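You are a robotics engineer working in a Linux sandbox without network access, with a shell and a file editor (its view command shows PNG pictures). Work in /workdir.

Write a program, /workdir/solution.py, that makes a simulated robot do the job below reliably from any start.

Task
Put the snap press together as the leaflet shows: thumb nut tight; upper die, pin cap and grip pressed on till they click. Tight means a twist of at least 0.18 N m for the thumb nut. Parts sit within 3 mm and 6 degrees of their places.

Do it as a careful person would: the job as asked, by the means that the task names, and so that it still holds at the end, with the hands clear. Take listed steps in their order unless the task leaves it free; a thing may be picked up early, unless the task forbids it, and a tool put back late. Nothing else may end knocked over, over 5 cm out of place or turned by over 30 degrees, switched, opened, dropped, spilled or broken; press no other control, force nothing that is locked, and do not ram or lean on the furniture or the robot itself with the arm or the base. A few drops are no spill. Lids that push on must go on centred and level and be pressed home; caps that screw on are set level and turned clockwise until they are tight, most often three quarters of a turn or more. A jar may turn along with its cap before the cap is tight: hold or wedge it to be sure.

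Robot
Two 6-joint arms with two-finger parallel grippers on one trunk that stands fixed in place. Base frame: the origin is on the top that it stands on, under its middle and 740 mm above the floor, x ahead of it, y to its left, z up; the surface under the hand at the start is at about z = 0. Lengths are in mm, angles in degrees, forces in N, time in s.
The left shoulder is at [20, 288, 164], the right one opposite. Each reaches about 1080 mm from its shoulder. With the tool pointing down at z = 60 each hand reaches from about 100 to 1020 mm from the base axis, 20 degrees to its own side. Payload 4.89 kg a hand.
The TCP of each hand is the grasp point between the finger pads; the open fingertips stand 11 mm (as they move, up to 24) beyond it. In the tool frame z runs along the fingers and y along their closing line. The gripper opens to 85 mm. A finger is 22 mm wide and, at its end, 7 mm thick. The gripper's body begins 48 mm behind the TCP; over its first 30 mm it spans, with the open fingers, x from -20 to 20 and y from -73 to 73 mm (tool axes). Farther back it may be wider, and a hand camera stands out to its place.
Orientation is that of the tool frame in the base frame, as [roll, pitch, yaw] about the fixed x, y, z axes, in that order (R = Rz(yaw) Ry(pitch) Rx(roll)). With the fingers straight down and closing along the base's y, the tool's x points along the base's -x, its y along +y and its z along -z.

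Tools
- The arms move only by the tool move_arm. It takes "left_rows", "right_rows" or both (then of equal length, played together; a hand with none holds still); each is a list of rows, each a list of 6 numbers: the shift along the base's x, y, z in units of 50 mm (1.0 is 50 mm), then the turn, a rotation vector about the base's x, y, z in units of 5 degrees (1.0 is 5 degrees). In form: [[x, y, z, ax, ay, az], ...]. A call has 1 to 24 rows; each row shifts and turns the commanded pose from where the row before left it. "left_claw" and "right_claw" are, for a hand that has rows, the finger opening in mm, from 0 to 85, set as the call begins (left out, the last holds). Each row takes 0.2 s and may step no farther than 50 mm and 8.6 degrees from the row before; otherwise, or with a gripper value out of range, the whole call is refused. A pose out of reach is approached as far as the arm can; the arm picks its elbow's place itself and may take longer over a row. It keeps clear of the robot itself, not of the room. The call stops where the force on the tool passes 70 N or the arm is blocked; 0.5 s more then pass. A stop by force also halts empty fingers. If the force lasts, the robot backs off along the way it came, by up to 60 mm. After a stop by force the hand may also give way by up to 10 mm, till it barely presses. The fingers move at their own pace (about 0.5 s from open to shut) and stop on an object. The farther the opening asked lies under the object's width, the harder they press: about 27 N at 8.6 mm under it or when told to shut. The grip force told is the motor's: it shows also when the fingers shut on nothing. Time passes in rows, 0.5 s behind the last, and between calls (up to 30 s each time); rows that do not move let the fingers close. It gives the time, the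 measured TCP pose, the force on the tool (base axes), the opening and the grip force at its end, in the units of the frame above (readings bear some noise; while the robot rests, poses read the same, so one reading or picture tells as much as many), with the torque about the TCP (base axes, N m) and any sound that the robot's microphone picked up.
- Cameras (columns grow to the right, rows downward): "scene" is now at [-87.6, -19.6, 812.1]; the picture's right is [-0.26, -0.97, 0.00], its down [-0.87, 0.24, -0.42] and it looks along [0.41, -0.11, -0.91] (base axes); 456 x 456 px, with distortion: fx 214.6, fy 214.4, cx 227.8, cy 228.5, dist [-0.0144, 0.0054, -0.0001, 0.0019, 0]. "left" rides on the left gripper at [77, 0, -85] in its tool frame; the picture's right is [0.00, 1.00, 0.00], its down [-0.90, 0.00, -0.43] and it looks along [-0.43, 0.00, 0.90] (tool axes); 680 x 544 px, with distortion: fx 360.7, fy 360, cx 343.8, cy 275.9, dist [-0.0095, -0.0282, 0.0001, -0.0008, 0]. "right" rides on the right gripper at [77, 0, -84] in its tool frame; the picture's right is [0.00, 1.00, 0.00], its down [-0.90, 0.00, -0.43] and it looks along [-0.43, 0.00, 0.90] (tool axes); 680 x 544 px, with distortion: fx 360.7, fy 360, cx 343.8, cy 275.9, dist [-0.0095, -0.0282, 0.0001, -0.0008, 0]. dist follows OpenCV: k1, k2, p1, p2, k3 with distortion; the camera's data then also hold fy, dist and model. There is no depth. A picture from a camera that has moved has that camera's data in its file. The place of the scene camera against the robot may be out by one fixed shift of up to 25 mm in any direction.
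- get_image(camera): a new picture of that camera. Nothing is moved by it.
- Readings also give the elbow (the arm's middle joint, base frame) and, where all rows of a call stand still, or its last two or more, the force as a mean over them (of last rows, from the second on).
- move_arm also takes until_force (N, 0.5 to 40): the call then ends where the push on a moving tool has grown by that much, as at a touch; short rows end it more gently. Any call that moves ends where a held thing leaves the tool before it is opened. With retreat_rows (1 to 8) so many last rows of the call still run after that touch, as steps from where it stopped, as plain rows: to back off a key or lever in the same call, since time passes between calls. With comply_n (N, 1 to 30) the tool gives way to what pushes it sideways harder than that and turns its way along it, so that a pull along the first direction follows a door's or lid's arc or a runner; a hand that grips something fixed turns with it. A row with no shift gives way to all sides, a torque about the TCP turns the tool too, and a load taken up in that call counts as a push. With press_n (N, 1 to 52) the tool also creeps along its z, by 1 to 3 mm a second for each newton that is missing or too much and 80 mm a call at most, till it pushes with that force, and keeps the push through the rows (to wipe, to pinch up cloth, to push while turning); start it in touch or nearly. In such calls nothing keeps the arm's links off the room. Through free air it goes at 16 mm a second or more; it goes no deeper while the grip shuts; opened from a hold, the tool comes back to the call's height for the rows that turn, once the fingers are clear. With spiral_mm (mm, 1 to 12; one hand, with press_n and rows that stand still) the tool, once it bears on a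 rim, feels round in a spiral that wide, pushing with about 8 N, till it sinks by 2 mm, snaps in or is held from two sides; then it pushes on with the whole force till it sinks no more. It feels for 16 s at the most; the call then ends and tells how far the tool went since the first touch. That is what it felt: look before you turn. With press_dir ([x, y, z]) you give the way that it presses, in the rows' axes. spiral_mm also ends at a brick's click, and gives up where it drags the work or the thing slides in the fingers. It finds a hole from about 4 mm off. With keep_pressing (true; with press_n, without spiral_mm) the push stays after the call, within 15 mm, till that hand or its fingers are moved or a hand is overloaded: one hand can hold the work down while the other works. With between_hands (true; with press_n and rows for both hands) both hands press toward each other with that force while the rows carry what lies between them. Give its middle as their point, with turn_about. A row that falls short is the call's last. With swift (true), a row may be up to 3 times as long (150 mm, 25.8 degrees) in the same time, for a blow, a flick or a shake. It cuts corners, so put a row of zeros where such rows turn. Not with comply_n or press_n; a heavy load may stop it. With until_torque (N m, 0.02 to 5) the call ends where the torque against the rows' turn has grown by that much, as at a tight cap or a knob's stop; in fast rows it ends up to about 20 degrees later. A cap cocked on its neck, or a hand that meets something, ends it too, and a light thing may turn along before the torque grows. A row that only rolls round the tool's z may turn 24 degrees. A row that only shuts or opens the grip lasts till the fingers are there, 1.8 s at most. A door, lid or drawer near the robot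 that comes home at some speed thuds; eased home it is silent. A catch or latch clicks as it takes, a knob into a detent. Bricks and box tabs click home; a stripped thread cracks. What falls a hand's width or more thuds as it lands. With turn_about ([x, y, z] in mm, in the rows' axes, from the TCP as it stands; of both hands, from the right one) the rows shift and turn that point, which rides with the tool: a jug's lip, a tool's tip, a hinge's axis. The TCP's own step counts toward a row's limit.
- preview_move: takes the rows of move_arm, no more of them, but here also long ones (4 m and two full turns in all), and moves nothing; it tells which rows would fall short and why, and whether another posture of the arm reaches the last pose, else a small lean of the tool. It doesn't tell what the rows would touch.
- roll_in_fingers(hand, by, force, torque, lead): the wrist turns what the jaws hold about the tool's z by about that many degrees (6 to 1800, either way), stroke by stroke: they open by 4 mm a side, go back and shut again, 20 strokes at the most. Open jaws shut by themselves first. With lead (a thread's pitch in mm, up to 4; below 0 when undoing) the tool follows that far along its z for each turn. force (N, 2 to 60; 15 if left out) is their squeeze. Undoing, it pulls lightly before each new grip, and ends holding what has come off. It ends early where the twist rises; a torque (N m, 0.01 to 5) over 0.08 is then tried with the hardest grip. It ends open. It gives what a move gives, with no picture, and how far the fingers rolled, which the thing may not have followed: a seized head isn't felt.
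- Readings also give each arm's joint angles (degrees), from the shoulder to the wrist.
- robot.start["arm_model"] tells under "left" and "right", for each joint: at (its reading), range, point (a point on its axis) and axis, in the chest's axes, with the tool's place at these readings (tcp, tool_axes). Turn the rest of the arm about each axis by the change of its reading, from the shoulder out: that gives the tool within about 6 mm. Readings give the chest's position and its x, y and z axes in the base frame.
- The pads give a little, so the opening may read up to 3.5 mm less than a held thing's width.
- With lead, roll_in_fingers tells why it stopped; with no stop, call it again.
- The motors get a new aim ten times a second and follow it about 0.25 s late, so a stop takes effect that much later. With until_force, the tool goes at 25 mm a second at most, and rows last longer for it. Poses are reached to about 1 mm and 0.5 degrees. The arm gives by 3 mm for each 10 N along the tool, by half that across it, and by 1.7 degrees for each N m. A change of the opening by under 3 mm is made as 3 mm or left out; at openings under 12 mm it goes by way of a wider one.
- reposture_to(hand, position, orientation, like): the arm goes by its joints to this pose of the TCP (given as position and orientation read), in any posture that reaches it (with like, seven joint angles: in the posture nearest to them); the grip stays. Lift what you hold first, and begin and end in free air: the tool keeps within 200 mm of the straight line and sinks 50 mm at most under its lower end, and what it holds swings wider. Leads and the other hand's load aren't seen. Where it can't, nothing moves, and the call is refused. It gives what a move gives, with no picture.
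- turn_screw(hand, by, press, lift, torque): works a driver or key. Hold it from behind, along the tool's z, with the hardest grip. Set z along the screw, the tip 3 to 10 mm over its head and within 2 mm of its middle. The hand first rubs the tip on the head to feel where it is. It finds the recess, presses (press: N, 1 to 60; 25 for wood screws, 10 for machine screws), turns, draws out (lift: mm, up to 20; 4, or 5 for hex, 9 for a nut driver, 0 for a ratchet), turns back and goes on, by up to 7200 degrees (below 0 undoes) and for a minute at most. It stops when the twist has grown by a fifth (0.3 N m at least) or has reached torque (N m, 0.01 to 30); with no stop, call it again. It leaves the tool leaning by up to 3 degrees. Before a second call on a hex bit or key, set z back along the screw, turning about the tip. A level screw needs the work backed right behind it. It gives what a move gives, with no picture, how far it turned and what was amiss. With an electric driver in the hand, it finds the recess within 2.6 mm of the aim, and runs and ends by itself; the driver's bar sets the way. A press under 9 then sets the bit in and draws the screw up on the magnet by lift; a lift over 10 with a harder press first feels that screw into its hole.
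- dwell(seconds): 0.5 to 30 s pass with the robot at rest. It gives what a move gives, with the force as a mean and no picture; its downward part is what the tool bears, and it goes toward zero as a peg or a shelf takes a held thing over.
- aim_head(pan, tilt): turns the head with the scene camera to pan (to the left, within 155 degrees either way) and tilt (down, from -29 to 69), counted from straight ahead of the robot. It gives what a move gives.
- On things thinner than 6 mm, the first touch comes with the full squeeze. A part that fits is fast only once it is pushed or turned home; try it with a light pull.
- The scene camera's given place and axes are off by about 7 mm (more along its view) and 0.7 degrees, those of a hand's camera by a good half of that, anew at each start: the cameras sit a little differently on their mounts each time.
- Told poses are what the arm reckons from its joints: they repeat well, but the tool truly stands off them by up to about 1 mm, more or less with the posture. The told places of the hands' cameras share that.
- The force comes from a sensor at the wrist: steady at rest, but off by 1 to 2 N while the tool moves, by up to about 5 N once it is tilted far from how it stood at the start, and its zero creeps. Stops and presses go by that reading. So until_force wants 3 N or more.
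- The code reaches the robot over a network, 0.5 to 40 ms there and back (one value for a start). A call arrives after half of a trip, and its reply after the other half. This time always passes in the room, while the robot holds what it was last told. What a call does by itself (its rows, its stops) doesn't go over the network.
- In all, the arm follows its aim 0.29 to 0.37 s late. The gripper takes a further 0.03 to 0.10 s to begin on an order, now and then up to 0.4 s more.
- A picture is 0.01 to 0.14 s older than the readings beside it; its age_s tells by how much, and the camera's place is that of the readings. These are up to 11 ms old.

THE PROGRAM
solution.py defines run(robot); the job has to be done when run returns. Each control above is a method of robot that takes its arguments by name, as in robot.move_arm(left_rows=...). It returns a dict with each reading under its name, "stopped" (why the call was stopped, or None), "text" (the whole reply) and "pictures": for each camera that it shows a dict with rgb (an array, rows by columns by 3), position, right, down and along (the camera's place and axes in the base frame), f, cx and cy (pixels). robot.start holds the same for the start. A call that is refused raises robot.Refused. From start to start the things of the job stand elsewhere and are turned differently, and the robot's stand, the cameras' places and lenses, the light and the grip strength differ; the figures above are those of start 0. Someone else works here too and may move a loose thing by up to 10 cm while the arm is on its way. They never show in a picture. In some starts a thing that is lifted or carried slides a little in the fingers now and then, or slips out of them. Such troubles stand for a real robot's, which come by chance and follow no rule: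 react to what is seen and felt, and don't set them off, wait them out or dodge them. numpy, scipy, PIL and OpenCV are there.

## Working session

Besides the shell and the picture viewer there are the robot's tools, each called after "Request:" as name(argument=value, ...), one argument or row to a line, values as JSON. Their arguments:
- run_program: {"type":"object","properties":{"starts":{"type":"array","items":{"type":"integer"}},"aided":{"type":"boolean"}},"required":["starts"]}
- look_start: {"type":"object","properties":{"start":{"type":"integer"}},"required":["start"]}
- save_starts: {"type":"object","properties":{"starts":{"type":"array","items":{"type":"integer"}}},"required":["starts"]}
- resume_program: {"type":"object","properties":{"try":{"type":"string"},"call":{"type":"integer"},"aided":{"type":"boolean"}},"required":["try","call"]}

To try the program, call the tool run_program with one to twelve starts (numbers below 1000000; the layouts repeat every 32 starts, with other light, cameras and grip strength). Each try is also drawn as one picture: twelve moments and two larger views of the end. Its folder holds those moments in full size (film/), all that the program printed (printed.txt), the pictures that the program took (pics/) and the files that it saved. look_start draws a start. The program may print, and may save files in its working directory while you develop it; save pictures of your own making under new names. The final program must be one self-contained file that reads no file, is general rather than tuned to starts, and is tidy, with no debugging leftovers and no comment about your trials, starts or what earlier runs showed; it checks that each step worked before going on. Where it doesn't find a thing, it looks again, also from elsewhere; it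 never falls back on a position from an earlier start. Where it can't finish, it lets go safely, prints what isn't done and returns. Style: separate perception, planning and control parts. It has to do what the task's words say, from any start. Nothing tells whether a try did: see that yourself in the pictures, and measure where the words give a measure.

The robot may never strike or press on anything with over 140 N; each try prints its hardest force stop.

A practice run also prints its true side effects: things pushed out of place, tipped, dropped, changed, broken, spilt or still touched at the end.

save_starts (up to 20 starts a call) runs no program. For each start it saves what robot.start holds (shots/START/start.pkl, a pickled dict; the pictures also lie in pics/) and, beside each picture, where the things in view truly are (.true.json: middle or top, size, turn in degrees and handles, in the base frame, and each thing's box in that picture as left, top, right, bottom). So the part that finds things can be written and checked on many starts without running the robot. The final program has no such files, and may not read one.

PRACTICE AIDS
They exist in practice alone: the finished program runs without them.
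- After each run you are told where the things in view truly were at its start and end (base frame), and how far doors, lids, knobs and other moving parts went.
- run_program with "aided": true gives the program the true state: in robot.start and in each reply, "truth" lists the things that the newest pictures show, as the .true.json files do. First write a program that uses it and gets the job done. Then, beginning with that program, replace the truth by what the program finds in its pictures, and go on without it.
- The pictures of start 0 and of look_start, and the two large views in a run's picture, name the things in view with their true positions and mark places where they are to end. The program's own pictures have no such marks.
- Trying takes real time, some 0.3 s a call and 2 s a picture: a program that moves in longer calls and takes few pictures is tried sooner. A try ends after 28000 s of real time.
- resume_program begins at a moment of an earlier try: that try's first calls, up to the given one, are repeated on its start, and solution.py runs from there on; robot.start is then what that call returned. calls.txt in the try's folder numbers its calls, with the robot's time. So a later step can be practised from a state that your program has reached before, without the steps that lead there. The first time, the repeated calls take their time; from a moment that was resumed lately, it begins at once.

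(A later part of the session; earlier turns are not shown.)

```bash
cd /workdir; cat src/c_perception.py
```

```text
# =============================================================================
# Perception
# =============================================================================

def ramp(values, zero, one):
    return np.clip((values - zero) / (one - zero), 0, 1)


def disc(width):
    return cv2.getStructuringElement(cv2.MORPH_ELLIPSE, (width, width))


def likeness_of(colour, red, blue, image):
    """How much each pixel looks like a colour, from its log(R / G) and log(B / G)."""
    if colour == "green":
        return ramp(red, -0.05, -0.2) * ramp(blue, 0.0, -0.1)
    if colour == "red":
        return ramp(red + blue, 0.3, 0.42)
    if colour == "brown":
        return ramp(red + blue / 2, 0.03, 0.08) * ramp(red + blue, 0.26, 0.18)
    if colour == "bench":
        return ramp(red + blue / 2, 0.08, 0.04) * ramp(red - blue, 0.14, 0.26) * ramp(red + blue, -0.4, -0.28)
    if colour == "brass":
        brass = ramp(red + blue, -0.25, -0.45) * ramp(red, -0.1, 0.0)
        glare = ramp(image[..., 1], 0.8, 0.92) * cv2.dilate(brass, disc(17))
        return np.maximum(brass, glare)
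    grey = ramp(red - blue, 0.32, 0.14) * ramp(red, -0.2, -0.1)
    if colour == "paper":
        return cv2.morphologyEx(grey * ramp(red - blue, -0.12, -0.04), cv2.MORPH_CLOSE, np.ones((25, 25)))
    if colour == "wire":
        shade = np.log(image[..., 1] + 0.05)
        streaks = cv2.blur(np.abs(shade - cv2.medianBlur(shade, 5)), (5, 5))
        streaks = ramp(cv2.morphologyEx(streaks, cv2.MORPH_CLOSE, disc(5)), 0.012, 0.03)
        return np.maximum(streaks, grey * 0.5) * cv2.dilate(ramp(red - blue, 0.4, 0.25), disc(5))
    return grey


BENCH = (120, 620), (-680, 680)
FLOOR = Box((-400, 1000), (-1000, 1000), (-100, -3)).solid
BENCH_TINT = np.array([0.13, -0.27])


class Thing:
    """A rigid thing of the scene at the pose where it is believed to be."""

    def __init__(self, name, model, pose):
        self.name, self.model, self.pose = name, model, pose

    @property
    def solids(self):
        return self.model.solids.moved(self.pose)

    @property
    def centre(self):
        return carry(self.pose, self.model.centre)

    @property
    def middle(self):
        """Its own axes, set at its centre."""
        return self.pose @ shift(*self.model.centre)

    @property
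    def balls(self):
        return placed(self.pose, self.model.balls)

    def at(self, pose):
        return Thing(self.name, self.model, pose)

    def about_centre(self, move):
        return self.at(self.middle @ move @ shift(*-self.model.centre))


class Camera:
    """What is learnt about a camera: how it sits against its told pose, and its colour cast."""

    def __init__(self):
        self.pose, self.cast = SAME, None

    def balance(self, tints):
        """Takes the cast from the bench, which fills most of the camera's first picture."""
        if self.cast is None:
            offsets = tints.reshape(-1, 2)[::7] - BENCH_TINT
            counts, *bins = np.histogram2d(*offsets.T, bins=25, range=[(-0.125, 0.125)] * 2)
            peak = np.unravel_index(cv2.GaussianBlur(counts, (0, 0), 1.5).argmax(), counts.shape)
            self.cast = np.array([edges[k] + 0.005 for edges, k in zip(bins, peak)], np.float32)
        return tints - self.cast


def paint(hulls, corner, size):
    """The mask of these convex patches in a window of a picture."""
    mask = np.zeros(size[::-1], np.uint8)
    for pixels in hulls:
        cv2.fillConvexPoly(mask, cv2.convexHull(np.round((pixels - corner) * 8).astype(np.int32)), 1, shift=3)
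    return mask


class Lens:
    """Where a camera stands and how it projects; hands are the grippers as they stood."""

    def __init__(self, picture, frame, hands):
        self.frame, self.hands = frame, hands
        self.hand_solids = Solids.union([hand.solids for hand in hands]).grown(1.5)
        self.focal = np.array([picture["f"], picture.get("fy", picture["f"])])
        self.middle = np.array([picture["cx"], picture["cy"]])
        self.distortion = picture.get("dist", np.zeros(5))
        self.size = np.array(picture["rgb"].shape[1::-1])

    @property
    def eye(self):
        return self.frame[:3, 3]

    def project(self, points):
        local = carry(inverse(self.frame), points)
        flat = local[..., :2] / np.maximum(local[..., 2:], 1)
        square = np.minimum((flat ** 2).sum(-1, keepdims=True), 2)
        k1, k2, p1, p2, k3 = self.distortion
        skew = np.array([p2, p1])
        scale = 1 + square * (k1 + square * (k2 + square * k3)) + 2 * (flat @ skew)[..., None]
        return np.clip((flat * scale + square * skew) * self.focal + self.middle, -9000, 9000)

    def frames(self, pixels, border=4):
        return ((pixels > border) & (pixels < self.size - 1 - border)).all(-1)

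    def hulls(self, thing):
        """The thing's pieces that lie ahead of the camera, as pixels."""
        pieces = (carry(thing.pose, corners) for corners in thing.model.hulls)
        return [self.project(piece) for piece in pieces if ((piece - self.eye) @ self.frame[:3, 2]).min() > 3]

    def silhouette(self, things):
        return paint([hull for thing in things for hull in self.hulls(thing)], (0, 0), self.size)

    def outline(self, thing, others):
        """Points, pixels and pixel normals of the edges of a thing that can be seen."""
        edges = thing.model.outline(carry(inverse(thing.pose), self.eye))
        points = carry(thing.pose, edges[:, :3])
        pixels = self.project(points)
        blockers = (others.grown(-1) + self.hand_solids).in_line(thing.centre, self.eye, thing.model.radius)
        seen = self.frames(pixels) & ~blockers.hide(points, self.eye)
        points, pixels = points[seen], pixels[seen]
        tangents = unit(self.project(points + 0.2 * edges[seen, 3:] @ thing.pose[:3, :3].T) - pixels)
        return points, pixels, tangents[:, ::-1] * (-1, 1)


def sample(image, pixels):
    pixels = pixels.astype(np.float32)
    return cv2.remap(image, pixels[..., 0], pixels[..., 1], cv2.INTER_CUBIC if image.ndim == 3 else cv2.INTER_LINEAR,
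                     borderMode=cv2.BORDER_REPLICATE)


class View(Lens):
    """A picture; pose is the small error with which the arm held the camera for it."""

    def __init__(self, picture, camera, hands, pads):
        self.pads = pads
        self.told = shift(*picture["position"])
        self.told[:3, :3] = Rotation.from_matrix(
            np.column_stack([picture[axis] for axis in ("right", "down", "along")])).as_matrix()
        self.camera, self.pose = camera, SAME
        super().__init__(picture, None, hands)
        self.refresh()
        self.image = cv2.GaussianBlur(picture["rgb"].astype(np.float32) / 255, (0, 0), 0.7)
        logs = np.log(cv2.GaussianBlur(self.image, (0, 0), 0.7) + 0.025)
        self.tints = camera.balance(logs[..., ::2] - logs[..., 1:2])
        self._likeness = {}

    def covered(self):
        """The pixels that the robot's hands take up."""
        return self.silhouette(self.hands)

    def refresh(self):
        self.frame = self.told @ self.camera.pose @ self.pose

    def likeness(self, colour):
        if colour not in self._likeness:
            self._likeness[colour] = likeness_of(colour, self.tints[..., 0], self.tints[..., 1], self.image)
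        return self._likeness[colour]

    def cross_sections(self, thing, pixels, normals, steps):
        """Along each normal: how strong an edge there is, and how the thing's colour ends there."""
        tangents = normals[:, ::-1] * (-1, 1)
        lines = pixels[:, None] + normals[:, None] * steps[:, None]
        shades = sum(sample(self.image, lines + aside * tangents[:, None]) for aside in (-1.2, 0, 1.2)) / 3
        slopes = np.linalg.norm(np.gradient(shades, steps, axis=1), axis=2)
        slopes /= np.sqrt(shades.mean((1, 2)) + 0.02)[:, None]
        inside = sample(self.silhouette([thing]), pixels[:, None] + normals[:, None] * np.array([[-2.0], [2.0]]))
        outward = inside[:, :1].astype(float) - inside[:, 1:]
        width = round(4 / (steps[1] - steps[0]))
        kernel = np.r_[np.ones(width), 0, -np.ones(width)][None] / width
        fall = cv2.filter2D(sample(self.likeness(thing.model.colour), lines), -1, kernel,
                            borderType=cv2.BORDER_REPLICATE)
        return slopes, fall * outward

    def match(self, thing, pixels, normals, reach):
        """How far along each normal the edge really lies, and how much to trust that."""
        steps = np.arange(-reach - 4, reach + 4.1, 0.5)
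        slopes, fall = self.cross_sections(thing, pixels, normals, steps)
        peaks = (slopes >= np.roll(slopes, 1, 1)) & (slopes > np.roll(slopes, -1, 1)) & (np.abs(steps) <= reach)
        quality = peaks * slopes / (slopes + 0.08) * np.maximum(0.5 + fall, 0.1)
        best = np.clip((quality * np.exp(-(steps / reach) ** 2)).argmax(1), 1, len(steps) - 2)
        rows = np.arange(len(best))
        before, top, after = (slopes[rows, best + k] for k in (-1, 0, 1))
        fine = np.clip((before - after) / np.minimum(2 * (before - 2 * top + after), -1e-9), -0.5, 0.5)
        return steps[best] + 0.5 * fine, quality[rows, best] * (top > 0.025)


SLACK = (0.5, 0.5, 0.5, 0.08, 0.08, 0.08)
ON_BENCH = (10, 10, 0, 0, 0, 10)


def solids_of(things):
    return Solids.union([thing.solids for thing in things])


def sightings(thing, views, known):
    """What a fit of a thing rests on: each view, with the solids that may hide the thing in it."""
    others = solids_of(other for other in known if other.name != thing.name)
    return [(view, thing, others) for view in views]


def fit(seen, freedoms, reaches=(6, 4, 3, 2, 2)):
    """Adjusts poses so that the edges of the things seen fall on the edges in the pictures.

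    A freedom is (owner, spreads) or (owner, spreads, frame): the owner's pose may
    shift along and turn about the frame's axes by about so much.  Owners are
    things, cameras or views.
    """
    owners = [freedom[0] for freedom in freedoms]
    frames = [freedom[2] if len(freedom) > 2 else freedom[0].middle if isinstance(freedom[0], Thing) else None
              for freedom in freedoms]
    firsts = [owner.pose for owner in owners]
    firmness = 1 / np.maximum(np.concatenate([freedom[1] for freedom in freedoms]), 1e-4) ** 2
    change = np.zeros(6 * len(owners))
    for reach in reaches:
        equations = []
        for view, thing, others in seen:
            points, pixels, normals = view.outline(thing, others)
            if len(points) < 4:
                continue
            local = carry(inverse(view.frame), points)
            sideways = normals * view.focal / local[:, 2:]
            pull = np.column_stack([sideways, -(sideways * local[:, :2]).sum(1) / local[:, 2]]) @ view.frame[:3, :3].T
            rates = np.zeros((len(points), len(change)))
            for k, owner in enumerate(owners):
                if owner in (thing, view, view.camera):
                    frame, sign = (frames[k], 1) if owner is thing else (view.frame, -1)
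                    origin = carry(frame, change[6 * k:6 * k + 3] * (owner is thing))
                    twist = np.radians(np.cross(points - origin, pull))
                    rates[:, 6 * k:6 * k + 6] = sign * np.hstack([pull @ frame[:3, :3], twist @ frame[:3, :3]])
            equations.append((rates, *view.match(thing, pixels, normals, reach)))
        if not equations:
            return
        rates, offsets, trust = (np.concatenate(part) for part in zip(*equations))
        step = np.zeros_like(change)
        for width in (reach, reach / 2, reach / 3, reach / 3):
            weights = trust / (1 + ((offsets - rates @ step) / width) ** 2) ** 2 / max(1, reach / 3) ** 2
            step = np.linalg.solve(rates.T @ (rates * weights[:, None]) + np.diag(firmness),
                                   rates.T @ (weights * offsets) - firmness * change)
        change += step
        for owner, frame, first, amounts in zip(owners, frames, firsts, change.reshape(-1, 6)):
            move = shift(*amounts[:3]) @ turn(*amounts[3:])
            owner.pose = first @ move if frame is None else frame @ move @ inverse(frame) @ first
        for view, _, _ in seen:
            view.refresh()


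def sharpness(seen):
    """From 0 to 1, how well the pictures bear out the edges of the things seen."""
    grades = []
    for view, thing, others in seen:
        _, pixels, normals = view.outline(thing, others)
        if len(pixels) >= 4:
            steps = np.arange(-5, 5.1, 0.5)
            slopes, _ = view.cross_sections(thing, pixels, normals, steps)
            close = slopes[:, np.abs(steps) <= 0.6].max(1)
            beside = np.median(slopes[:, np.abs(steps) > 1.6], axis=1)
            grades += list(np.clip((close - beside) / (close + 0.04), 0, 1))
    return sum(grades) / (len(grades) + 5)


def calibrate(press, views, known):
    """Learns the pose of the press and how the cameras sit, from the press and the finger pads."""
    seen = sightings(press, views, known)
    cameras = list(dict.fromkeys(view.camera for view in views))
    freedoms = [(press, (5, 5, 0, 0, 0, 3))] + [(camera, (3, 3, 7, 0.4, 0.4, 0.4)) for camera in cameras]
    fit(seen, freedoms, (16, 12, 8, 6, 4, 3))
    fingers = [copy.copy(view) for view in views]
    for view in fingers:
        view.hand_solids = Solids()
    fit(seen + [(view, view.pads, Solids()) for view in fingers],
        freedoms + [(view, SLACK) for view in views], (6, 4, 3, 2, 2, 2))
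    return min(sharpness([sighting]) for sighting in seen)


class Patches:
    """The patches of one colour in a view that no known thing accounts for."""

    def __init__(self, view, colour, known):
        taken = view.silhouette([thing for thing in known if (thing.model.colour == "brown") == (colour == "brown")])
        self.view = view
        self.open = 1 - cv2.dilate(taken | view.covered, disc(5)).astype(np.float32)
        self.map = cv2.morphologyEx(view.likeness(colour), cv2.MORPH_CLOSE, disc(3)) * self.open

    def shows(self, points):
        pixels = self.view.project(points)
        return self.view.frames(pixels) & (sample(self.view.covered, pixels) == 0)

    def blobs(self, points, girth):
        """How much the points lie in the middle of a patch about so thick."""
        widths = girth * self.view.focal[0] / np.linalg.norm(points - self.view.eye, axis=-1)
        sizes = np.round(np.log(widths) / 0.3)
        pixels, shown, scores = self.view.project(points), self.shows(points), np.zeros(widths.shape)
        for size in np.unique(sizes[shown]):
            inner, outer = (cv2.blur(self.map, (round(math.exp(0.3 * size) * times) | 1,) * 2) for times in (0.8, 2.2))
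            scores += (shown & (sizes == size)) * sample(inner - outer, pixels)
        return scores

    def overlap(self, thing):
        """The areas that the thing's silhouette and the patches there have in common, and in all."""
        hulls = self.view.hulls(thing)
        pixels = np.vstack(hulls or [np.full((1, 2), -99)])
        low = np.clip(pixels.min(0) - 8, 0, self.view.size).astype(int)
        high = np.clip(pixels.max(0) + 8, 0, self.view.size).astype(int)
        if (high <= low).any():
            return 0, 0
        window = np.s_[low[1]:high[1], low[0]:high[0]]
        mask = paint(hulls, low, high - low)
        rim = cv2.dilate(mask, np.ones((13, 13), np.uint8)) - mask
        return ((self.map[window] * mask).sum(),
                ((0.2 + 0.8 * self.open[window]) * mask + self.map[window] * rim).sum())


def overlap(thing, patches):
    common, either = np.sum([patch.overlap(thing) for patch in patches], axis=0)
    return common / (either + 1)


def climb(thing, patches, spreads):
    """Shifts and turns a thing, as far as its spreads let it, to where it overlaps best."""
    best = overlap(thing, patches)
    moves = [move for move, free in zip(np.diag([thing.model.radius / 12 + 1.5] * 3 + [9] * 3), spreads) if free]
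    for scale, move, sign in itertools.product((1, 0.4), moves * 2, (1, -1)):
        step = shift(*sign * scale * move[:3]) @ turn(*sign * scale * move[3:])
        for _ in range(8):
            moved = thing.about_centre(step)
            score = overlap(moved, patches)
            if score <= best:
                break
            thing, best = moved, score
    return best, thing


def spots(patches, girth, region, count):
    """Places in a region (three spans) where the views agree on a patch about so thick."""
    step = max(3.0, girth / 8)
    grid = np.stack(np.meshgrid(spread(*region[0], step), spread(*region[1], step), spread(*region[2], 2 * step)), -1)
    grid = grid.reshape(len(grid), -1, 3)
    seen = sum(patch.shows(grid) for patch in patches)
    scores = sum(patch.blobs(grid, girth) for patch in patches) / (seen + 1.0) * (seen >= min(2, len(patches)))
    scores, grid, found = scores[scores > 0.04], grid[scores > 0.04], []
    while len(found) < count and len(scores):
        found.append(grid[scores.argmax()])
        apart = np.linalg.norm((grid - found[-1])[:, :2], axis=1) > girth * 0.45
        scores, grid = scores[apart], grid[apart]
    return found


def likely_turns(model, upright_only):
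    if upright_only:
        return [turn(0, 0, yaw) for yaw in range(0, 360, 15)]
    if model.is_round:
        return [turn(0, 0, yaw) @ turn(0, tilt, 0) for tilt, step in
                ((0, 360), (25, 60), (50, 30), (75, 22), (90, 22), (105, 22), (130, 45), (180, 360))
                for yaw in range(0, 360, step)]
    return [turn(0, 0, yaw) @ turn(*lean) for yaw in range(0, 180, 10)
            for lean in ((0, 0, 0), (30, 0, 0), (-30, 0, 0), (90, 0, 0), (0, 90, 0))]


def by_score(entries, count):
    return sorted(entries, key=lambda entry: -entry[0])[:count]


def search(thing, views, known, region, upright_only=False, tried=()):
    """Looks for a thing in a region; gives (merit, thing) for the best poses, the best first.

    Poses to be tried besides may be given.  A merit runs from 0 to 1.
    """
    model, known = thing.model, [other for other in known if other.name != thing.name]
    spreads = ON_BENCH if upright_only else (10, 10, 10, 20, 20, 0 if model.is_round else 20)
    patches = [Patches(view, model.colour, known) for view in views]
    blockers = solids_of(known).grown(-3)

    def witnesses(point):
        clear = [patch for patch in patches if patch.shows(point[None, None]).all()
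                 and (upright_only or not blockers.hide(point[None] + 5 * UP, patch.view.eye).all())]
        return sorted(clear, key=lambda patch: np.linalg.norm(patch.view.eye - point))[:4] or patches

    rough = []
    for spot in spots(patches, model.girth, region, 8):
        near = witnesses(spot)
        guesses = (thing.at(shift(*spot) @ turned @ shift(*-model.centre))
                   for turned in likely_turns(model, upright_only))
        rough += by_score(((overlap(guess, near), guess, near) for guess in guesses), 6)
    climbed = by_score([(*climb(guess, near, spreads), near) for _, guess, near in by_score(rough, 14)], 8)
    results = []
    for _, guess, near in climbed + [(0, thing.at(pose), witnesses(thing.at(pose).centre)) for pose in tried]:
        for twin in map(guess.about_centre, model.twins):
            seen = sightings(twin, [patch.view for patch in near], known)
            fit(seen, [(twin, spreads)], (8, 5, 4, 3, 2))
            sunk = 0 if upright_only else -(blockers + FLOOR).clearance(twin.balls, 0)
            results.append(((overlap(twin, near) + 2 * sharpness(seen)) / 3 - 0.02 * sunk, twin))
    return by_score(results, len(results))


def heaps(views, known):
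    """Columns around what else lies on the bench: the places where no view shows the bare top."""
    cell = 12.0
    grid = np.stack(np.meshgrid(np.arange(*BENCH[0], cell), np.arange(*BENCH[1], cell), np.arange(6, 90, cell)), -1)
    strange, plain = 0, 0
    for view in views:
        pixels = view.project(grid.reshape(len(grid), -1, 3))
        tall = view.silhouette([thing for thing in known if thing.centre[2] > 80]) | view.covered
        shown = view.frames(pixels) & (sample(cv2.dilate(tall, disc(15)), pixels) == 0)
        usual = np.maximum(view.likeness("bench"), cv2.dilate(view.silhouette(known), disc(7)))
        usual = sample(usual, pixels) > 0.5
        strange, plain = strange + (shown & ~usual), plain + (shown & usual)
    filled = ((strange >= 2) & (plain <= strange / 4)).reshape(grid.shape[:3])
    ground = cv2.morphologyEx(filled[..., 0].astype(np.uint8), cv2.MORPH_OPEN, np.ones((3, 3), np.uint8))
    heights = ground * np.cumprod(filled, axis=2).sum(2) * cell
    return Solids.union([Solids.one(shift(*grid[i, j, 0, :2], 0), (cell / 2, cell / 2, heights[i, j]), False)
                         for i, j in np.argwhere(heights)])
```

```bash
cd /workdir; cat src/d_planning.py src/e_control.py; cat dev/lib.py dev/data.py; cat /tmp/t8.py; cat dev/collect2.py
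```

```text
# =============================================================================
# Planning
# =============================================================================

TRAVEL_GAP = 14.0
JOINT_LEVERS = np.array([800, 900, 700, 400, 320, 130]) * math.pi / 180
LIMP = 12.0


def arm_solids(side, pose, opening):
    """An arm with its hand as an obstacle for the other one."""
    links = arm_chain(side, arm_joints(side, pose, LIMP))[1]
    rods = [Rod(a - unit(b - a) * radius * 0.8, b + unit(b - a) * radius * 0.8, radius).solid for a, b, radius in links]
    return Solids.union(rods).moved(SAME, -12) + hand_model(round(opening)).solids.moved(pose, -4)


class Space:
    """The room that one arm has among a set of obstacles."""

    def __init__(self, side, obstacles, opening, load=None):
        """load is (model, pose in the tool frame) of a part that is carried."""
        self.side, self.obstacles = side, obstacles
        self.balls = hand_model(round(opening)).balls
        if load is not None:
            model, held = load
            self.balls = np.vstack([self.balls, np.pad(carry(held, model.balls[:, :3]), ((0, 0), (0, 1)))])

    def hand_gap(self, pose, cap=30.0):
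        balls = np.hstack([carry(pose, self.balls[:, :3]), self.balls[:, 3:]])
        return self.obstacles.clearance(balls, cap)

    def arm_gap(self, joints, cap=30.0):
        pose, links = arm_chain(self.side, joints)
        chains = [rod_balls(*link) for link in links]
        far = np.vstack(chains[1:])
        gap = self.obstacles.clearance(np.vstack([far, chains[0][3:]]), cap)
        hand = np.hstack([carry(pose, [(0, 0, -120), (0, 0, -60), (0, 0, 0), (80, 0, -100)]), [[45], [70], [50], [28]]])
        for moving, fixed in ((np.vstack([hand, *chains[4:]]), chains[0]), (hand, chains[2])):
            apart = np.linalg.norm(moving[:, None, :3] - fixed[None, :, :3], axis=2)
            gap = min(gap, (apart - moving[:, 3:] - fixed[:, 3]).min())
        return gap

    def gap(self, joints, cap=30.0):
        return min(self.hand_gap(arm_chain(self.side, joints)[0], cap), self.arm_gap(joints, cap))

    def gap_at(self, pose, cap=30.0):
        """The least gap with the tool at this pose; far below zero if it is out of reach."""
        joints = arm_joints(self.side, pose)
        return -1000.0 if joints is None else self.gap(joints, cap)

    def _leg_is_free(self, a, b, gap_a, gap_b):
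        """Whether a straight move of the joints keeps its distance, as far as its ends allow."""
        length = np.linalg.norm((b - a) * JOINT_LEVERS) + 1e-6
        gone = 0.0
        while gone < length:
            need = min(TRAVEL_GAP, gap_a - 1 + 0.05 * gone, gap_b - 1 + 0.05 * (length - gone))
            gap = self.gap(a + (b - a) * gone / length, 70)
            if gap < need:
                return False
            gone += max(5.0, gap - need / 2)
        return True

    def _ways_out(self, joints):
        """Postures that the arm can reach by lifting or drawing back the tool."""
        pose, gap = arm_chain(self.side, joints)[0], self.gap(joints)
        ways = [joints]
        for up, back in ((50, 0), (0, 50), (60, 50), (130, 0), (120, 80), (220, 0), (220, 60)):
            way = arm_joints(self.side, shift(0, 0, up) @ pose @ shift(0, 0, -back), 4)
            if way is not None and self._leg_is_free(joints, way, gap, TRAVEL_GAP + 1):
                ways.append(way)
        return ways

    def route(self, start, goal):
        """Postures that lead clear of everything from one tool pose to another, or None."""
        first, last = arm_joints(self.side, start, LIMP), arm_joints(self.side, goal, 4)
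        if first is None or last is None:
            return None

        def free(a, b):
            return self._leg_is_free(a, b, self.gap(a), self.gap(b))

        def duration(path):
            return sum(np.abs(b - a).max() for a, b in zip(path, path[1:]))

        if free(first, last):
            return [first, last]
        pairs = list(itertools.product(self._ways_out(first), self._ways_out(last)))
        for path in sorted(([first, a, b, last] for a, b in pairs), key=duration):
            if free(path[1], path[2]):
                return path
        dice = np.random.default_rng(0)
        for _ in range(300):
            a, b = pairs[dice.integers(len(pairs))]
            via = np.clip(a + (b - a) * dice.random() + dice.normal(0, 22, 6), *JOINT_RANGE.T)
            if self.gap(via) > TRAVEL_GAP + 5 and free(a, via) and free(via, b):
                return [first, a, via, b, last]
        return None


def viewpoint(target, distance, heading, tilt, roll=180):
    """The tool pose from which the hand's camera sees a target well clear of the fingers."""
    return (shift(*target) @ leaning(heading, tilt, roll) @ shift(0, 0, -distance)
            @ turn(0, 15, 0) @ shift(*-CAMERA_PLACE))


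# =============================================================================
# Control
# =============================================================================

class Dropped(Trouble):
    """The held part has left the fingers."""


class Hand:
    """One arm with its gripper and camera.

    aim is the pose that the arm is being told to keep; in contact it lies
    beyond the measured pose by as much as the arm gives.
    """

    def __init__(self, robot, side, readings):
        self.robot, self.side, self.readings = robot, side, readings
        self.aim = self.pose
        self.mount = None

    @property
    def pose(self):
        pose = shift(*self.readings[self.side + "_position"])
        pose[:3, :3] = Rotation.from_euler("xyz", self.readings[self.side + "_orientation"], degrees=True).as_matrix()
        return pose

    @property
    def opening(self):
        return float(np.clip(self.readings[self.side + "_opening"], 0, FULL_OPENING + 1))

    @property
    def force(self):
        return np.array(self.readings[self.side + "_contact_force"], float)

    @property
    def torque(self):
        return np.array(self.readings[self.side + "_wrist_torque"], float)

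    def play(self, poses, claw=None, **options):
        """Runs through poses, a row for each; tells whether a touch that was asked for ended it."""
        for first in range(0, len(poses), 24):
            rows = []
            for pose in poses[first:first + 24]:
                rows.append([*(pose[:3, 3] - self.aim[:3, 3]) / 50, *rotation_vector(pose @ inverse(self.aim)) / 5])
                self.aim = pose
            call = {self.side + "_rows": np.round(rows, 5).tolist(), **options}
            if claw is not None:
                call[self.side + "_claw"] = float(np.clip(claw, 0, FULL_OPENING))
            reply = self.robot.move_arm(**call)
            self.readings.update(reply)
            stop = reply["stopped"]
            if stop:
                self.aim = self.pose
                if "left the tool" in stop:
                    raise Dropped("the part slipped out of the fingers")
                if "as was asked" not in stop:
                    raise Trouble(f"the {self.side} arm {stop}")
                return True
        return False

    def line(self, goal, step=25.0, **options):
        """Moves straight to a pose, by so many mm a row."""
        count = max(np.linalg.norm(goal[:3, 3] - self.aim[:3, 3]) / step,
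                    np.linalg.norm(rotation_vector(goal @ inverse(self.aim))) / 7, 0.5)
        return self.play([between(self.aim, goal, share) for share in spread(0, 1, 1 / count)[1:]], **options)

    def rest(self, rows=2, claw=None):
        """Stands still, so that the fingers finish moving and the force is a mean."""
        self.play([self.aim] * rows, claw)

    def settle(self, goal, within=0.3):
        """In free air: corrects the aim till the measured pose is the goal."""
        for _ in range(4):
            error = goal @ inverse(self.pose)
            off = np.linalg.norm(goal[:3, 3] - self.pose[:3, 3])
            if off < within and np.linalg.norm(rotation_vector(error)) < within:
                break
            self.aim = self.pose
            self.line(goal)
        self.aim = self.pose

    def follow(self, postures, claw=None):
        """Travels through postures that were planned from where the arm stands."""
        poses = []
        for a, b in zip(postures, postures[1:]):
            for count in itertools.count(1) if np.any(a != b) else ():
                leg = [arm_chain(self.side, a + (b - a) * share)[0] for share in np.linspace(0, 1, count + 1)]
                if all(np.linalg.norm(q[:3, 3] - p[:3, 3]) < 46
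                       and np.linalg.norm(rotation_vector(q @ inverse(p))) < 8.4 for p, q in zip(leg, leg[1:])):
                    poses += leg[1:]
                    break
        self.aim = self.pose
        self.play(poses, claw)
import glob,sys,time,pickle,re
sys.path.insert(0,'/workdir/dev')
exec(compile(''.join(open(f).read() for f in sorted(glob.glob('/workdir/src/[a-e]_*.py'))),'/tmp/all.py','exec'))
open('/tmp/all.py','w').write(''.join(open(f).read() for f in sorted(glob.glob('/workdir/src/[a-e]_*.py'))))
from data import *
from PIL import Image
np.set_printoptions(precision=2,suppress=True,linewidth=160)
def mkviews(d):
    cams={'left':Camera(),'right':Camera()}; V={}
    for n,e in d.items():
        v=View(e['picture'],cams[e['side']],[Thing('hand',hand_model(round(e['opening']),False),e['pose'])],Thing('pads',pad_model(e['opening']),e['pose'])); v.tool=e['pose']; v.name=n; v.opening=e['opening']; V[n]=v
    return cams,V
def six(p): return np.r_[p[:3,3],rotation_vector(p)]
def tile(v,things,others=None,size=300,pad=10,label='',focus=None):
    others=others or Solids(); P=[]
    for t in things: P.append(v.outline(t,Solids.union([others]+[o.solids for o in things if o is not t]))[1])
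    uv=np.vstack(P); f=v.project(carry(focus.pose,np.vstack(focus.model.hulls))) if focus else uv
    if not len(f): return np.zeros((size,size,3),np.uint8)
    c=(f.min(0)+f.max(0))/2; S=size/((f.max(0)-f.min(0)).max()+2*pad)
    M=np.array([[S,0,size/2-S*c[0]],[0,S,size/2-S*c[1]]])
    im=cv2.warpAffine((255*np.clip(v.image,0,1)**.75).astype(np.uint8),M,(size,size),flags=cv2.INTER_CUBIC)
    for q in uv:
        x,y=np.round(M[:,:2]@q+M[:,2]).astype(int)
        if 0<x<size and 0<y<size: im[y-1:y+1,x-1:x+1]=(255,0,255)
    cv2.putText(im,label,(3,14),0,.45,(0,255,255)); return im
def sheet(ims,out,cols):
    ims=list(ims)
    while len(ims)%cols: ims.append(np.zeros_like(ims[0]))
    Image.fromarray(np.vstack([np.hstack(ims[i:i+cols]) for i in range(0,len(ims),cols)])).save(out)
import pickle,glob,re
def sets(k='00[78]'):
    D={}
    for f in sorted(glob.glob('/workdir/runs/'+k+'_start*/data.pkl')):
        s=int(re.search(r'start(\d+)',f).group(1)); D[s]={e['side'][0]+'_'+e['name']:e for e in pickle.load(open(f,'rb'))}
    return dict(sorted(D.items()))
def truth(d):
    T={}
    for e in d.values():
        for t in e['truth'] or []: T[t['name']]=t
    return T
exec(open('/workdir/dev/lib.py').read())
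D=sets('009'); C=pickle.load(open('dev/calib2.pkl','rb')); ims=[]
for s in map(int,sys.argv[1:]):
    d=D[s]; T=truth(d); cams,V=mkviews(d); P=C[s]['poses']
    press=Thing('press',PRESS,P['press']); known=[press,Thing('pb',PRESS_BOARD,P['press'])]
    m=calibrate(press,[v for n,v in V.items() if n[2:] in('c0','c1','c2')],known)
    for v in V.values(): v.refresh()
    print(s,'calib',round(m,2),six(press.pose)[[0,1,5]],six(cams['left'].pose),six(cams['right'].pose))
    sb=P['small parts board']; lb=P['lever board']; lf=T['press leaflet']
    known+=[Thing('sb',SMALL_BOARD,sb),Thing('lb',LEVER_BOARD,lb),Thing('lf',LEAFLET,shift(*lf['centre'][:2],0)@turn(0,0,lf['yaw']+90))]
    for n,p in (('lower die',sb@shift(60,-45,19)),('ram',sb@shift(60,45,8)),('upper die',sb@shift(-60,-45,24)@turn(180,0,0)),('pivot pin',lb@shift(-80,70,8.5)),('press lever',lb@shift(75,85,28))): known.append(Thing(n,MODELS[n],p))
    far=[v for n,v in V.items() if n[2:] in('over','b0','c0','c1','c2')]
    for n in ('edge guide','lever grip','pin cap','guide bushing','thumb nut','return spring'):
        t0=time.time(); R=search(Thing(n,MODELS[n],SAME),far,known,(*BENCH,(8,44))); m,t=R[0]; t1=time.time()
        rep=lambda m,t:f'{m:.2f} err {np.linalg.norm(t.centre-T[n]["centre"]):.0f} tilt {angle_between(t.pose[:3,2],UP):.0f}/{T[n]["tilt"]}'
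        alt=[r[0] for r in R if np.linalg.norm(r[1].centre-T[n]['centre'])>20]
        line=f'  {n:14s} far {rep(m,t)} alt {max(alt,default=0):.2f} {t1-t0:.0f}s'
        vs=[v for k,v in V.items() if n.split()[-1] in k]
        if vs:
            c=t.centre; R=search(t,vs,known,((c[0]-15,c[0]+15),(c[1]-15,c[1]+15),(c[2]-9,c[2]+9)),tried=[t.pose]); m,t=R[0]
            alt=[r[0] for r in R if angle_between(r[1].pose[:3,2],t.pose[:3,2])>10 or (not t.model.is_round and angle_between(r[1].pose[:3,0],t.pose[:3,0])>10)]
            line+=f' | near {rep(m,t)} other {max(alt,default=0):.2f} {time.time()-t1:.0f}s'
        print(line,flush=True); known.append(t)
    H=heaps(far,known); im=np.zeros((250,680,3),np.uint8)
    for c,h in zip(H.centres,H.halves): cv2.rectangle(im,(int((c[1]+674)/2),int((c[0]-126)/2)),(int((c[1]+686)/2),int((c[0]-114)/2)),(60+int(2*h[2]),)*3,-1)
    for k in known: cv2.circle(im,(int((k.centre[1]+680)/2),int((k.centre[0]-120)/2)),4,(255,0,0),-1)
    Image.fromarray(im).save(f'/tmp/h{s}.png'); print('  heaps',len(H.rows))

import pickle
def run(robot):
    rd=dict(robot.start); H={s:Hand(robot,s,rd) for s in('left','right')}
    T={t['name']:t for t in robot.start['truth']}
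    y0=T['press frame']['centre'][1]; lf=T['press leaflet']
    world=ROOM.solids+PRESS.solids.moved(shift(330,y0,0))+LEAFLET.solids.moved(shift(*lf['centre'][:2],0)@turn(0,0,lf['yaw']+90))+Box((150,480),(-700,700),(0,35)).solid+Box((370,410),(y0+270,y0+310),(0,100)).solid+Box((180,400),(y0-650,y0-450),(0,85)).solid+Box((180,400),(y0+440,y0+650),(0,70)).solid+Box((220,290),(y0-380,y0-180),(0,85)).solid+Box((390,440),(y0-380,y0-180),(0,70)).solid
    other={'left':'right','right':'left'}; data=[]
    def space(s):
        o=H[other[s]]; return Space(s,world+arm_solids(o.side,o.pose,85),85)
    def go(s,P):
        sp=space(s)
        if sp.gap_at(P)<10: return False
        r=sp.route(H[s].pose,P)
        if r is None: return False
        H[s].follow(r); return True
    def shot(s,name):
        H[s].rest(1)
        r=robot.get_image(camera=s); data.append(dict(name=name,side=s,picture=r['pictures'][s],pose=H[s].pose,opening=H[s].opening,truth=r.get('truth')))
        T.update({t['name']:t for t in r['truth']})
    def view(s,name,*a):
        if go(s,viewpoint(*a)): shot(s,name)
        else: print('no',s,name)
    for s in H: H[s].line(shift(0,0,350-H[s].pose[2,3])@H[s].pose,40)
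    view('right','over',(330,-270,0),440,0,0); view('left','over',(330,210,0),440,0,0)
    for s,g in (('left',-1),('right',1)):
        yb=y0+(245 if s=='left' else -290)
        if s=='right': go('left',shift(330,500,360)@leaning(180,0))
        else: go('right',shift(330,-500,360)@leaning(180,0))
        view(s,'b0',(330,yb,10),300,0,0)
        view(s,'c0',(330,y0,100),270,g*20,20)
        view(s,'c1',(330,y0,100),250,g*80,50)
        view(s,'c2',(330,y0,100),250,g*140,35)
        for n in (('thumb nut','guide bushing','return spring') if s=='left' else ('edge guide','pin cap','lever grip')):
            c=np.array(T[n]['centre']); dist=200 if n=='edge guide' else 170
            block=PRESS.solids.moved(shift(330,y0,0))
            ok=[]
            for h in range(-180,180,20):
                for roll in (180,):
                    for t in (40,30):
                        P=viewpoint(c,dist,h,t,roll)
                        if space(s).gap_at(P)>12 and not block.grown(15).hide(c[None],carry(P,CAMERA_PLACE))[0]: ok.append((h,t,roll,P)); break
            ch=[]
            for k in range(3):
                if not ok: break
                b=max(ok,key=lambda o:min([angle_between(carry(o[3],CAMERA_PLACE)-c,carry(q[3],CAMERA_PLACE)-c) for q in ch],default=-abs(o[0]-g*120))); ok=[o for o in ok if o is not b]; ch.append(b)
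            for k,b in enumerate(sorted(ch,key=lambda o:o[0]*g)): view(s,n.split()[-1]+str(k),c,dist,*b[:3])
    pickle.dump(data,open('data.pkl','wb'))
```

```bash
cd /workdir; ls runs/009_start35 runs/009_start35/pics | head -70; ls runs/00[3-6]*/ ; ls runs/003_start5/pics; cat shots/0/*.true.json 2>/dev/null | head -c 3000; ls shots | head -40
```

```text
runs/009_start35:
calls.txt
data.pkl
film
film.png
pics
printed.txt
solution.py

runs/009_start35/pics:
000_left.json
000_left.png
000_right.json
000_right.png
000_scene.json
000_scene.png
005_right.json
005_right.png
009_left.json
009_left.png
013_left.json
013_left.png
017_left.json
017_left.png
020_left.json
020_left.png
024_left.json
024_left.png
029_left.json
029_left.png
033_left.json
033_left.png
038_left.json
038_left.png
043_left.json
043_left.png
047_left.json
047_left.png
050_left.json
050_left.png
054_left.json
054_left.png
058_left.json
058_left.png
061_left.json
061_left.png
066_right.json
066_right.png
070_right.json
070_right.png
073_right.json
073_right.png
077_right.json
077_right.png
082_right.json
082_right.png
086_right.json
086_right.png
089_right.json
089_right.png
094_right.json
094_right.png
098_right.json
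098_right.png
103_right.json
103_right.png
runs/003_start5/:
pics

runs/004_start5/:
calls.txt
film
film.png
lboard.pkl
lboard.png
leaf_00.pkl
leaf_00.png
leaf_01.pkl
leaf_01.png
leaf_10.pkl
leaf_10.png
leaf_11.pkl
leaf_11.png
leaf_20.pkl
leaf_20.png
leaf_21.pkl
leaf_21.png
leaf_all.pkl
leaf_all.png
pics
press_front.pkl
press_front.png
press_top.pkl
press_top.png
printed.txt
sboard.pkl
sboard.png
solution.py

runs/005_start5/:
calls.txt
film
film.png
l_s1.pkl
l_s1.png
l_top.pkl
l_top.png
p_b1.pkl
p_b1.png
p_b2.pkl
p_b2.png
p_f2.pkl
p_f2.png
p_head.pkl
p_head.png
p_s1.pkl
p_s1.png
p_s2.pkl
p_s2.png
p_s3.pkl
p_s3.png
p_top0.pkl
p_top0.png
p_top1.pkl
p_top1.png
p_top2.pkl
p_top2.png
pics
printed.txt
q_1.pkl
q_1.png
q_2.pkl
q_2.png
q_3.pkl
q_3.png
q_4.pkl
q_4.png
q_5.pkl
q_5.png
q_hand.pkl
q_hand.png
q_pole.pkl
q_pole.png
s_top.pkl
s_top.png
solution.py

runs/006_start5/:
bush_a.pkl
bush_a.png
bush_own.pkl
bush_own.png
calls.txt
cap_a.pkl
cap_a.png
cap_own.pkl
cap_own.png
film
film.png
ldie_a.pkl
ldie_a.png
ldie_own.pkl
ldie_own.png
pics
pin_a.pkl
pin_a.png
pin_own.pkl
pin_own.png
printed.txt
ram_a.pkl
ram_a.png
ram_own.pkl
ram_own.png
solution.py
spring_a.pkl
spring_a.png
spring_own.pkl
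spring_own.png
udie_a.pkl
udie_a.png
udie_own.pkl
udie_own.png
000_left.json
000_left.png
000_right.json
000_right.png
000_scene.json
000_scene.png
0
1
10
11
12
13
14
15
16
17
18
19
2
20
21
22
23
24
25
26
27
28
29
3
30
31
4
5
6
7
8
9
```

View /workdir/start0/pics/000_scene.png

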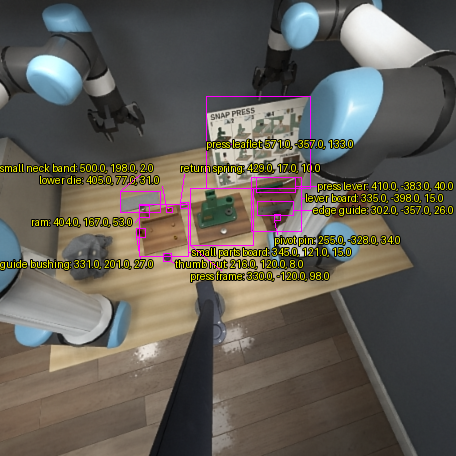

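View /workdir/runs/004_start5/leaf_all.png

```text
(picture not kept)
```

```bash
cd /workdir; python3 -c "
from PIL import Image
import numpy as np
ims=[np.array(Image.open(f'runs/004_start5/leaf_{a}.png').convert('RGB')) for a in ('00','01','10','11','20','21')]
print([i.shape for i in ims])
Image.fromarray(np.vstack([np.hstack(ims[0::2]),np.hstack(ims[1::2])])).save('/tmp/leaf.png')
"; cat tr.py; ls shots/0 shots/0/pics; cat shots/0/pics/000_scene.true.json | head -c 2500
```

```text
[(544, 680, 3), (544, 680, 3), (544, 680, 3), (544, 680, 3), (544, 680, 3), (544, 680, 3)]
import json,glob,sys,pickle
def things(s):
    T={}
    for c in ['scene','left','right']:
        for t in json.load(open(f'shots/{s}/pics/000_{c}.true.json'))['things']:
            T[t['name']]=t
    return T
if __name__=='__main__':
    import collections
    names=collections.Counter()
    A={s:things(s) for s in range(32)}
    for s in A: names.update(A[s].keys())
    print(names)
    for n in ['press frame','small parts board','lever board','press leaflet','return spring','thumb nut']:
        print(n)
        for s in A:
            t=A[s].get(n)
            if t: print('  ',s,t['centre'],t.get('size'),t.get('yaw'),t.get('tilt'))
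shots/0:
pics
start.pkl

shots/0/pics:
000_left.json
000_left.png
000_left.true.json
000_right.json
000_right.png
000_right.true.json
000_scene.json
000_scene.png
000_scene.true.json
{"time_s": 0.0, "things": [{"name": "lower die", "centre": [405.0, 77.0, 31.0], "size": [19.0, 19.0, 23.0], "yaw": 91.0, "tilt": 0, "foot_top_z": [19.0, 42.0], "box": [166, 207, 172, 212]}, {"name": "edge guide", "centre": [302.0, -357.0, 26.0], "size": [30.0, 164.0, 21.0], "yaw": 177.0, "tilt": 38, "foot_top_z": [8.0, 43.0], "box": [257, 201, 293, 215]}, {"name": "guide bushing", "centre": [331.0, 201.0, 27.0], "size": [31.0, 29.0, 37.0], "yaw": -11.0, "tilt": 0, "foot_top_z": [8.0, 45.0], "box": [136, 228, 145, 237]}, {"name": "return spring", "centre": [429.0, 17.0, 10.0], "size": [21.0, 20.0, 26.0], "yaw": 0.0, "tilt": 90, "foot_top_z": [-4.0, 25.0], "box": [180, 202, 188, 208]}, {"name": "ram", "centre": [404.0, 167.0, 53.0], "size": [25.0, 25.0, 90.0], "yaw": 91.0, "tilt": 180, "foot_top_z": [8.0, 98.0], "box": [139, 205, 149, 217]}, {"name": "press lever", "centre": [410.0, -383.0, 40.0], "size": [69.0, 14.0, 172.0], "yaw": -90.0, "tilt": 65, "foot_top_z": [-28.0, 107.0], "box": [256, 177, 295, 192]}, {"name": "pivot pin", "centre": [255.0, -328.0, 34.0], "size": [19.0, 19.0, 52.0], "yaw": 90.0, "tilt": 180, "foot_top_z": [8.0, 61.0], "box": [274, 214, 280, 220]}, {"name": "thumb nut", "centre": [216.0, 120.0, 8.0], "size": [28.0, 27.0, 15.0], "yaw": 79.0, "tilt": 0, "foot_top_z": [0.0, 15.0], "box": [163, 253, 171, 261]}, {"name": "press leaflet", "centre": [571.0, -357.0, 133.0], "size": [420.0, 193.0, 265.0], "yaw": -91.0, "tilt": 0, "foot_top_z": [0.0, 265.0], "box": [206, 96, 310, 188]}, {"name": "small neck band", "centre": [500.0, 198.0, 2.0], "corners": [[468.0, 283.0, 1.0], [465.0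, 118.0, 1.0], [534.0, 119.0, 2.0], [534.0, 283.0, 1.0]], "top_z": 3.0, "own_corners": [[465.0, 118.0, 1.0], [531.0, 118.0, 1.0], [534.0, 119.0, 2.0], [468.0, 118.0, 3.0]], "lies_open": 0.56, "box": [120, 191, 160, 212]}, {"name": "small parts board", "centre": [345.0, 121.0, 15.0], "size": [170.0, 190.0, 30.0], "yaw": -89.0, "tilt": 0, "foot_top_z": [0.0, 30.0], "box": [139, 204, 188, 256]}, {"name": "lever board", "centre": [335.0, -398.0, 15.0], "size": [220.0, 220.0, 30.0], "yaw": -90.0, "tilt": 0, "foot_top_z": [0.0, 30.0], "box": [251, 177, 301, 231]}, {"name": "press frame", "centre": [330.0, -120.0, 98.0], "size": [220.0, 190.0, 196.0], "yaw": -90.0, "tilt": 0, "foot_top_z": [0.0, 196.0], "box": [190, 188, 253, 245]}]}
```

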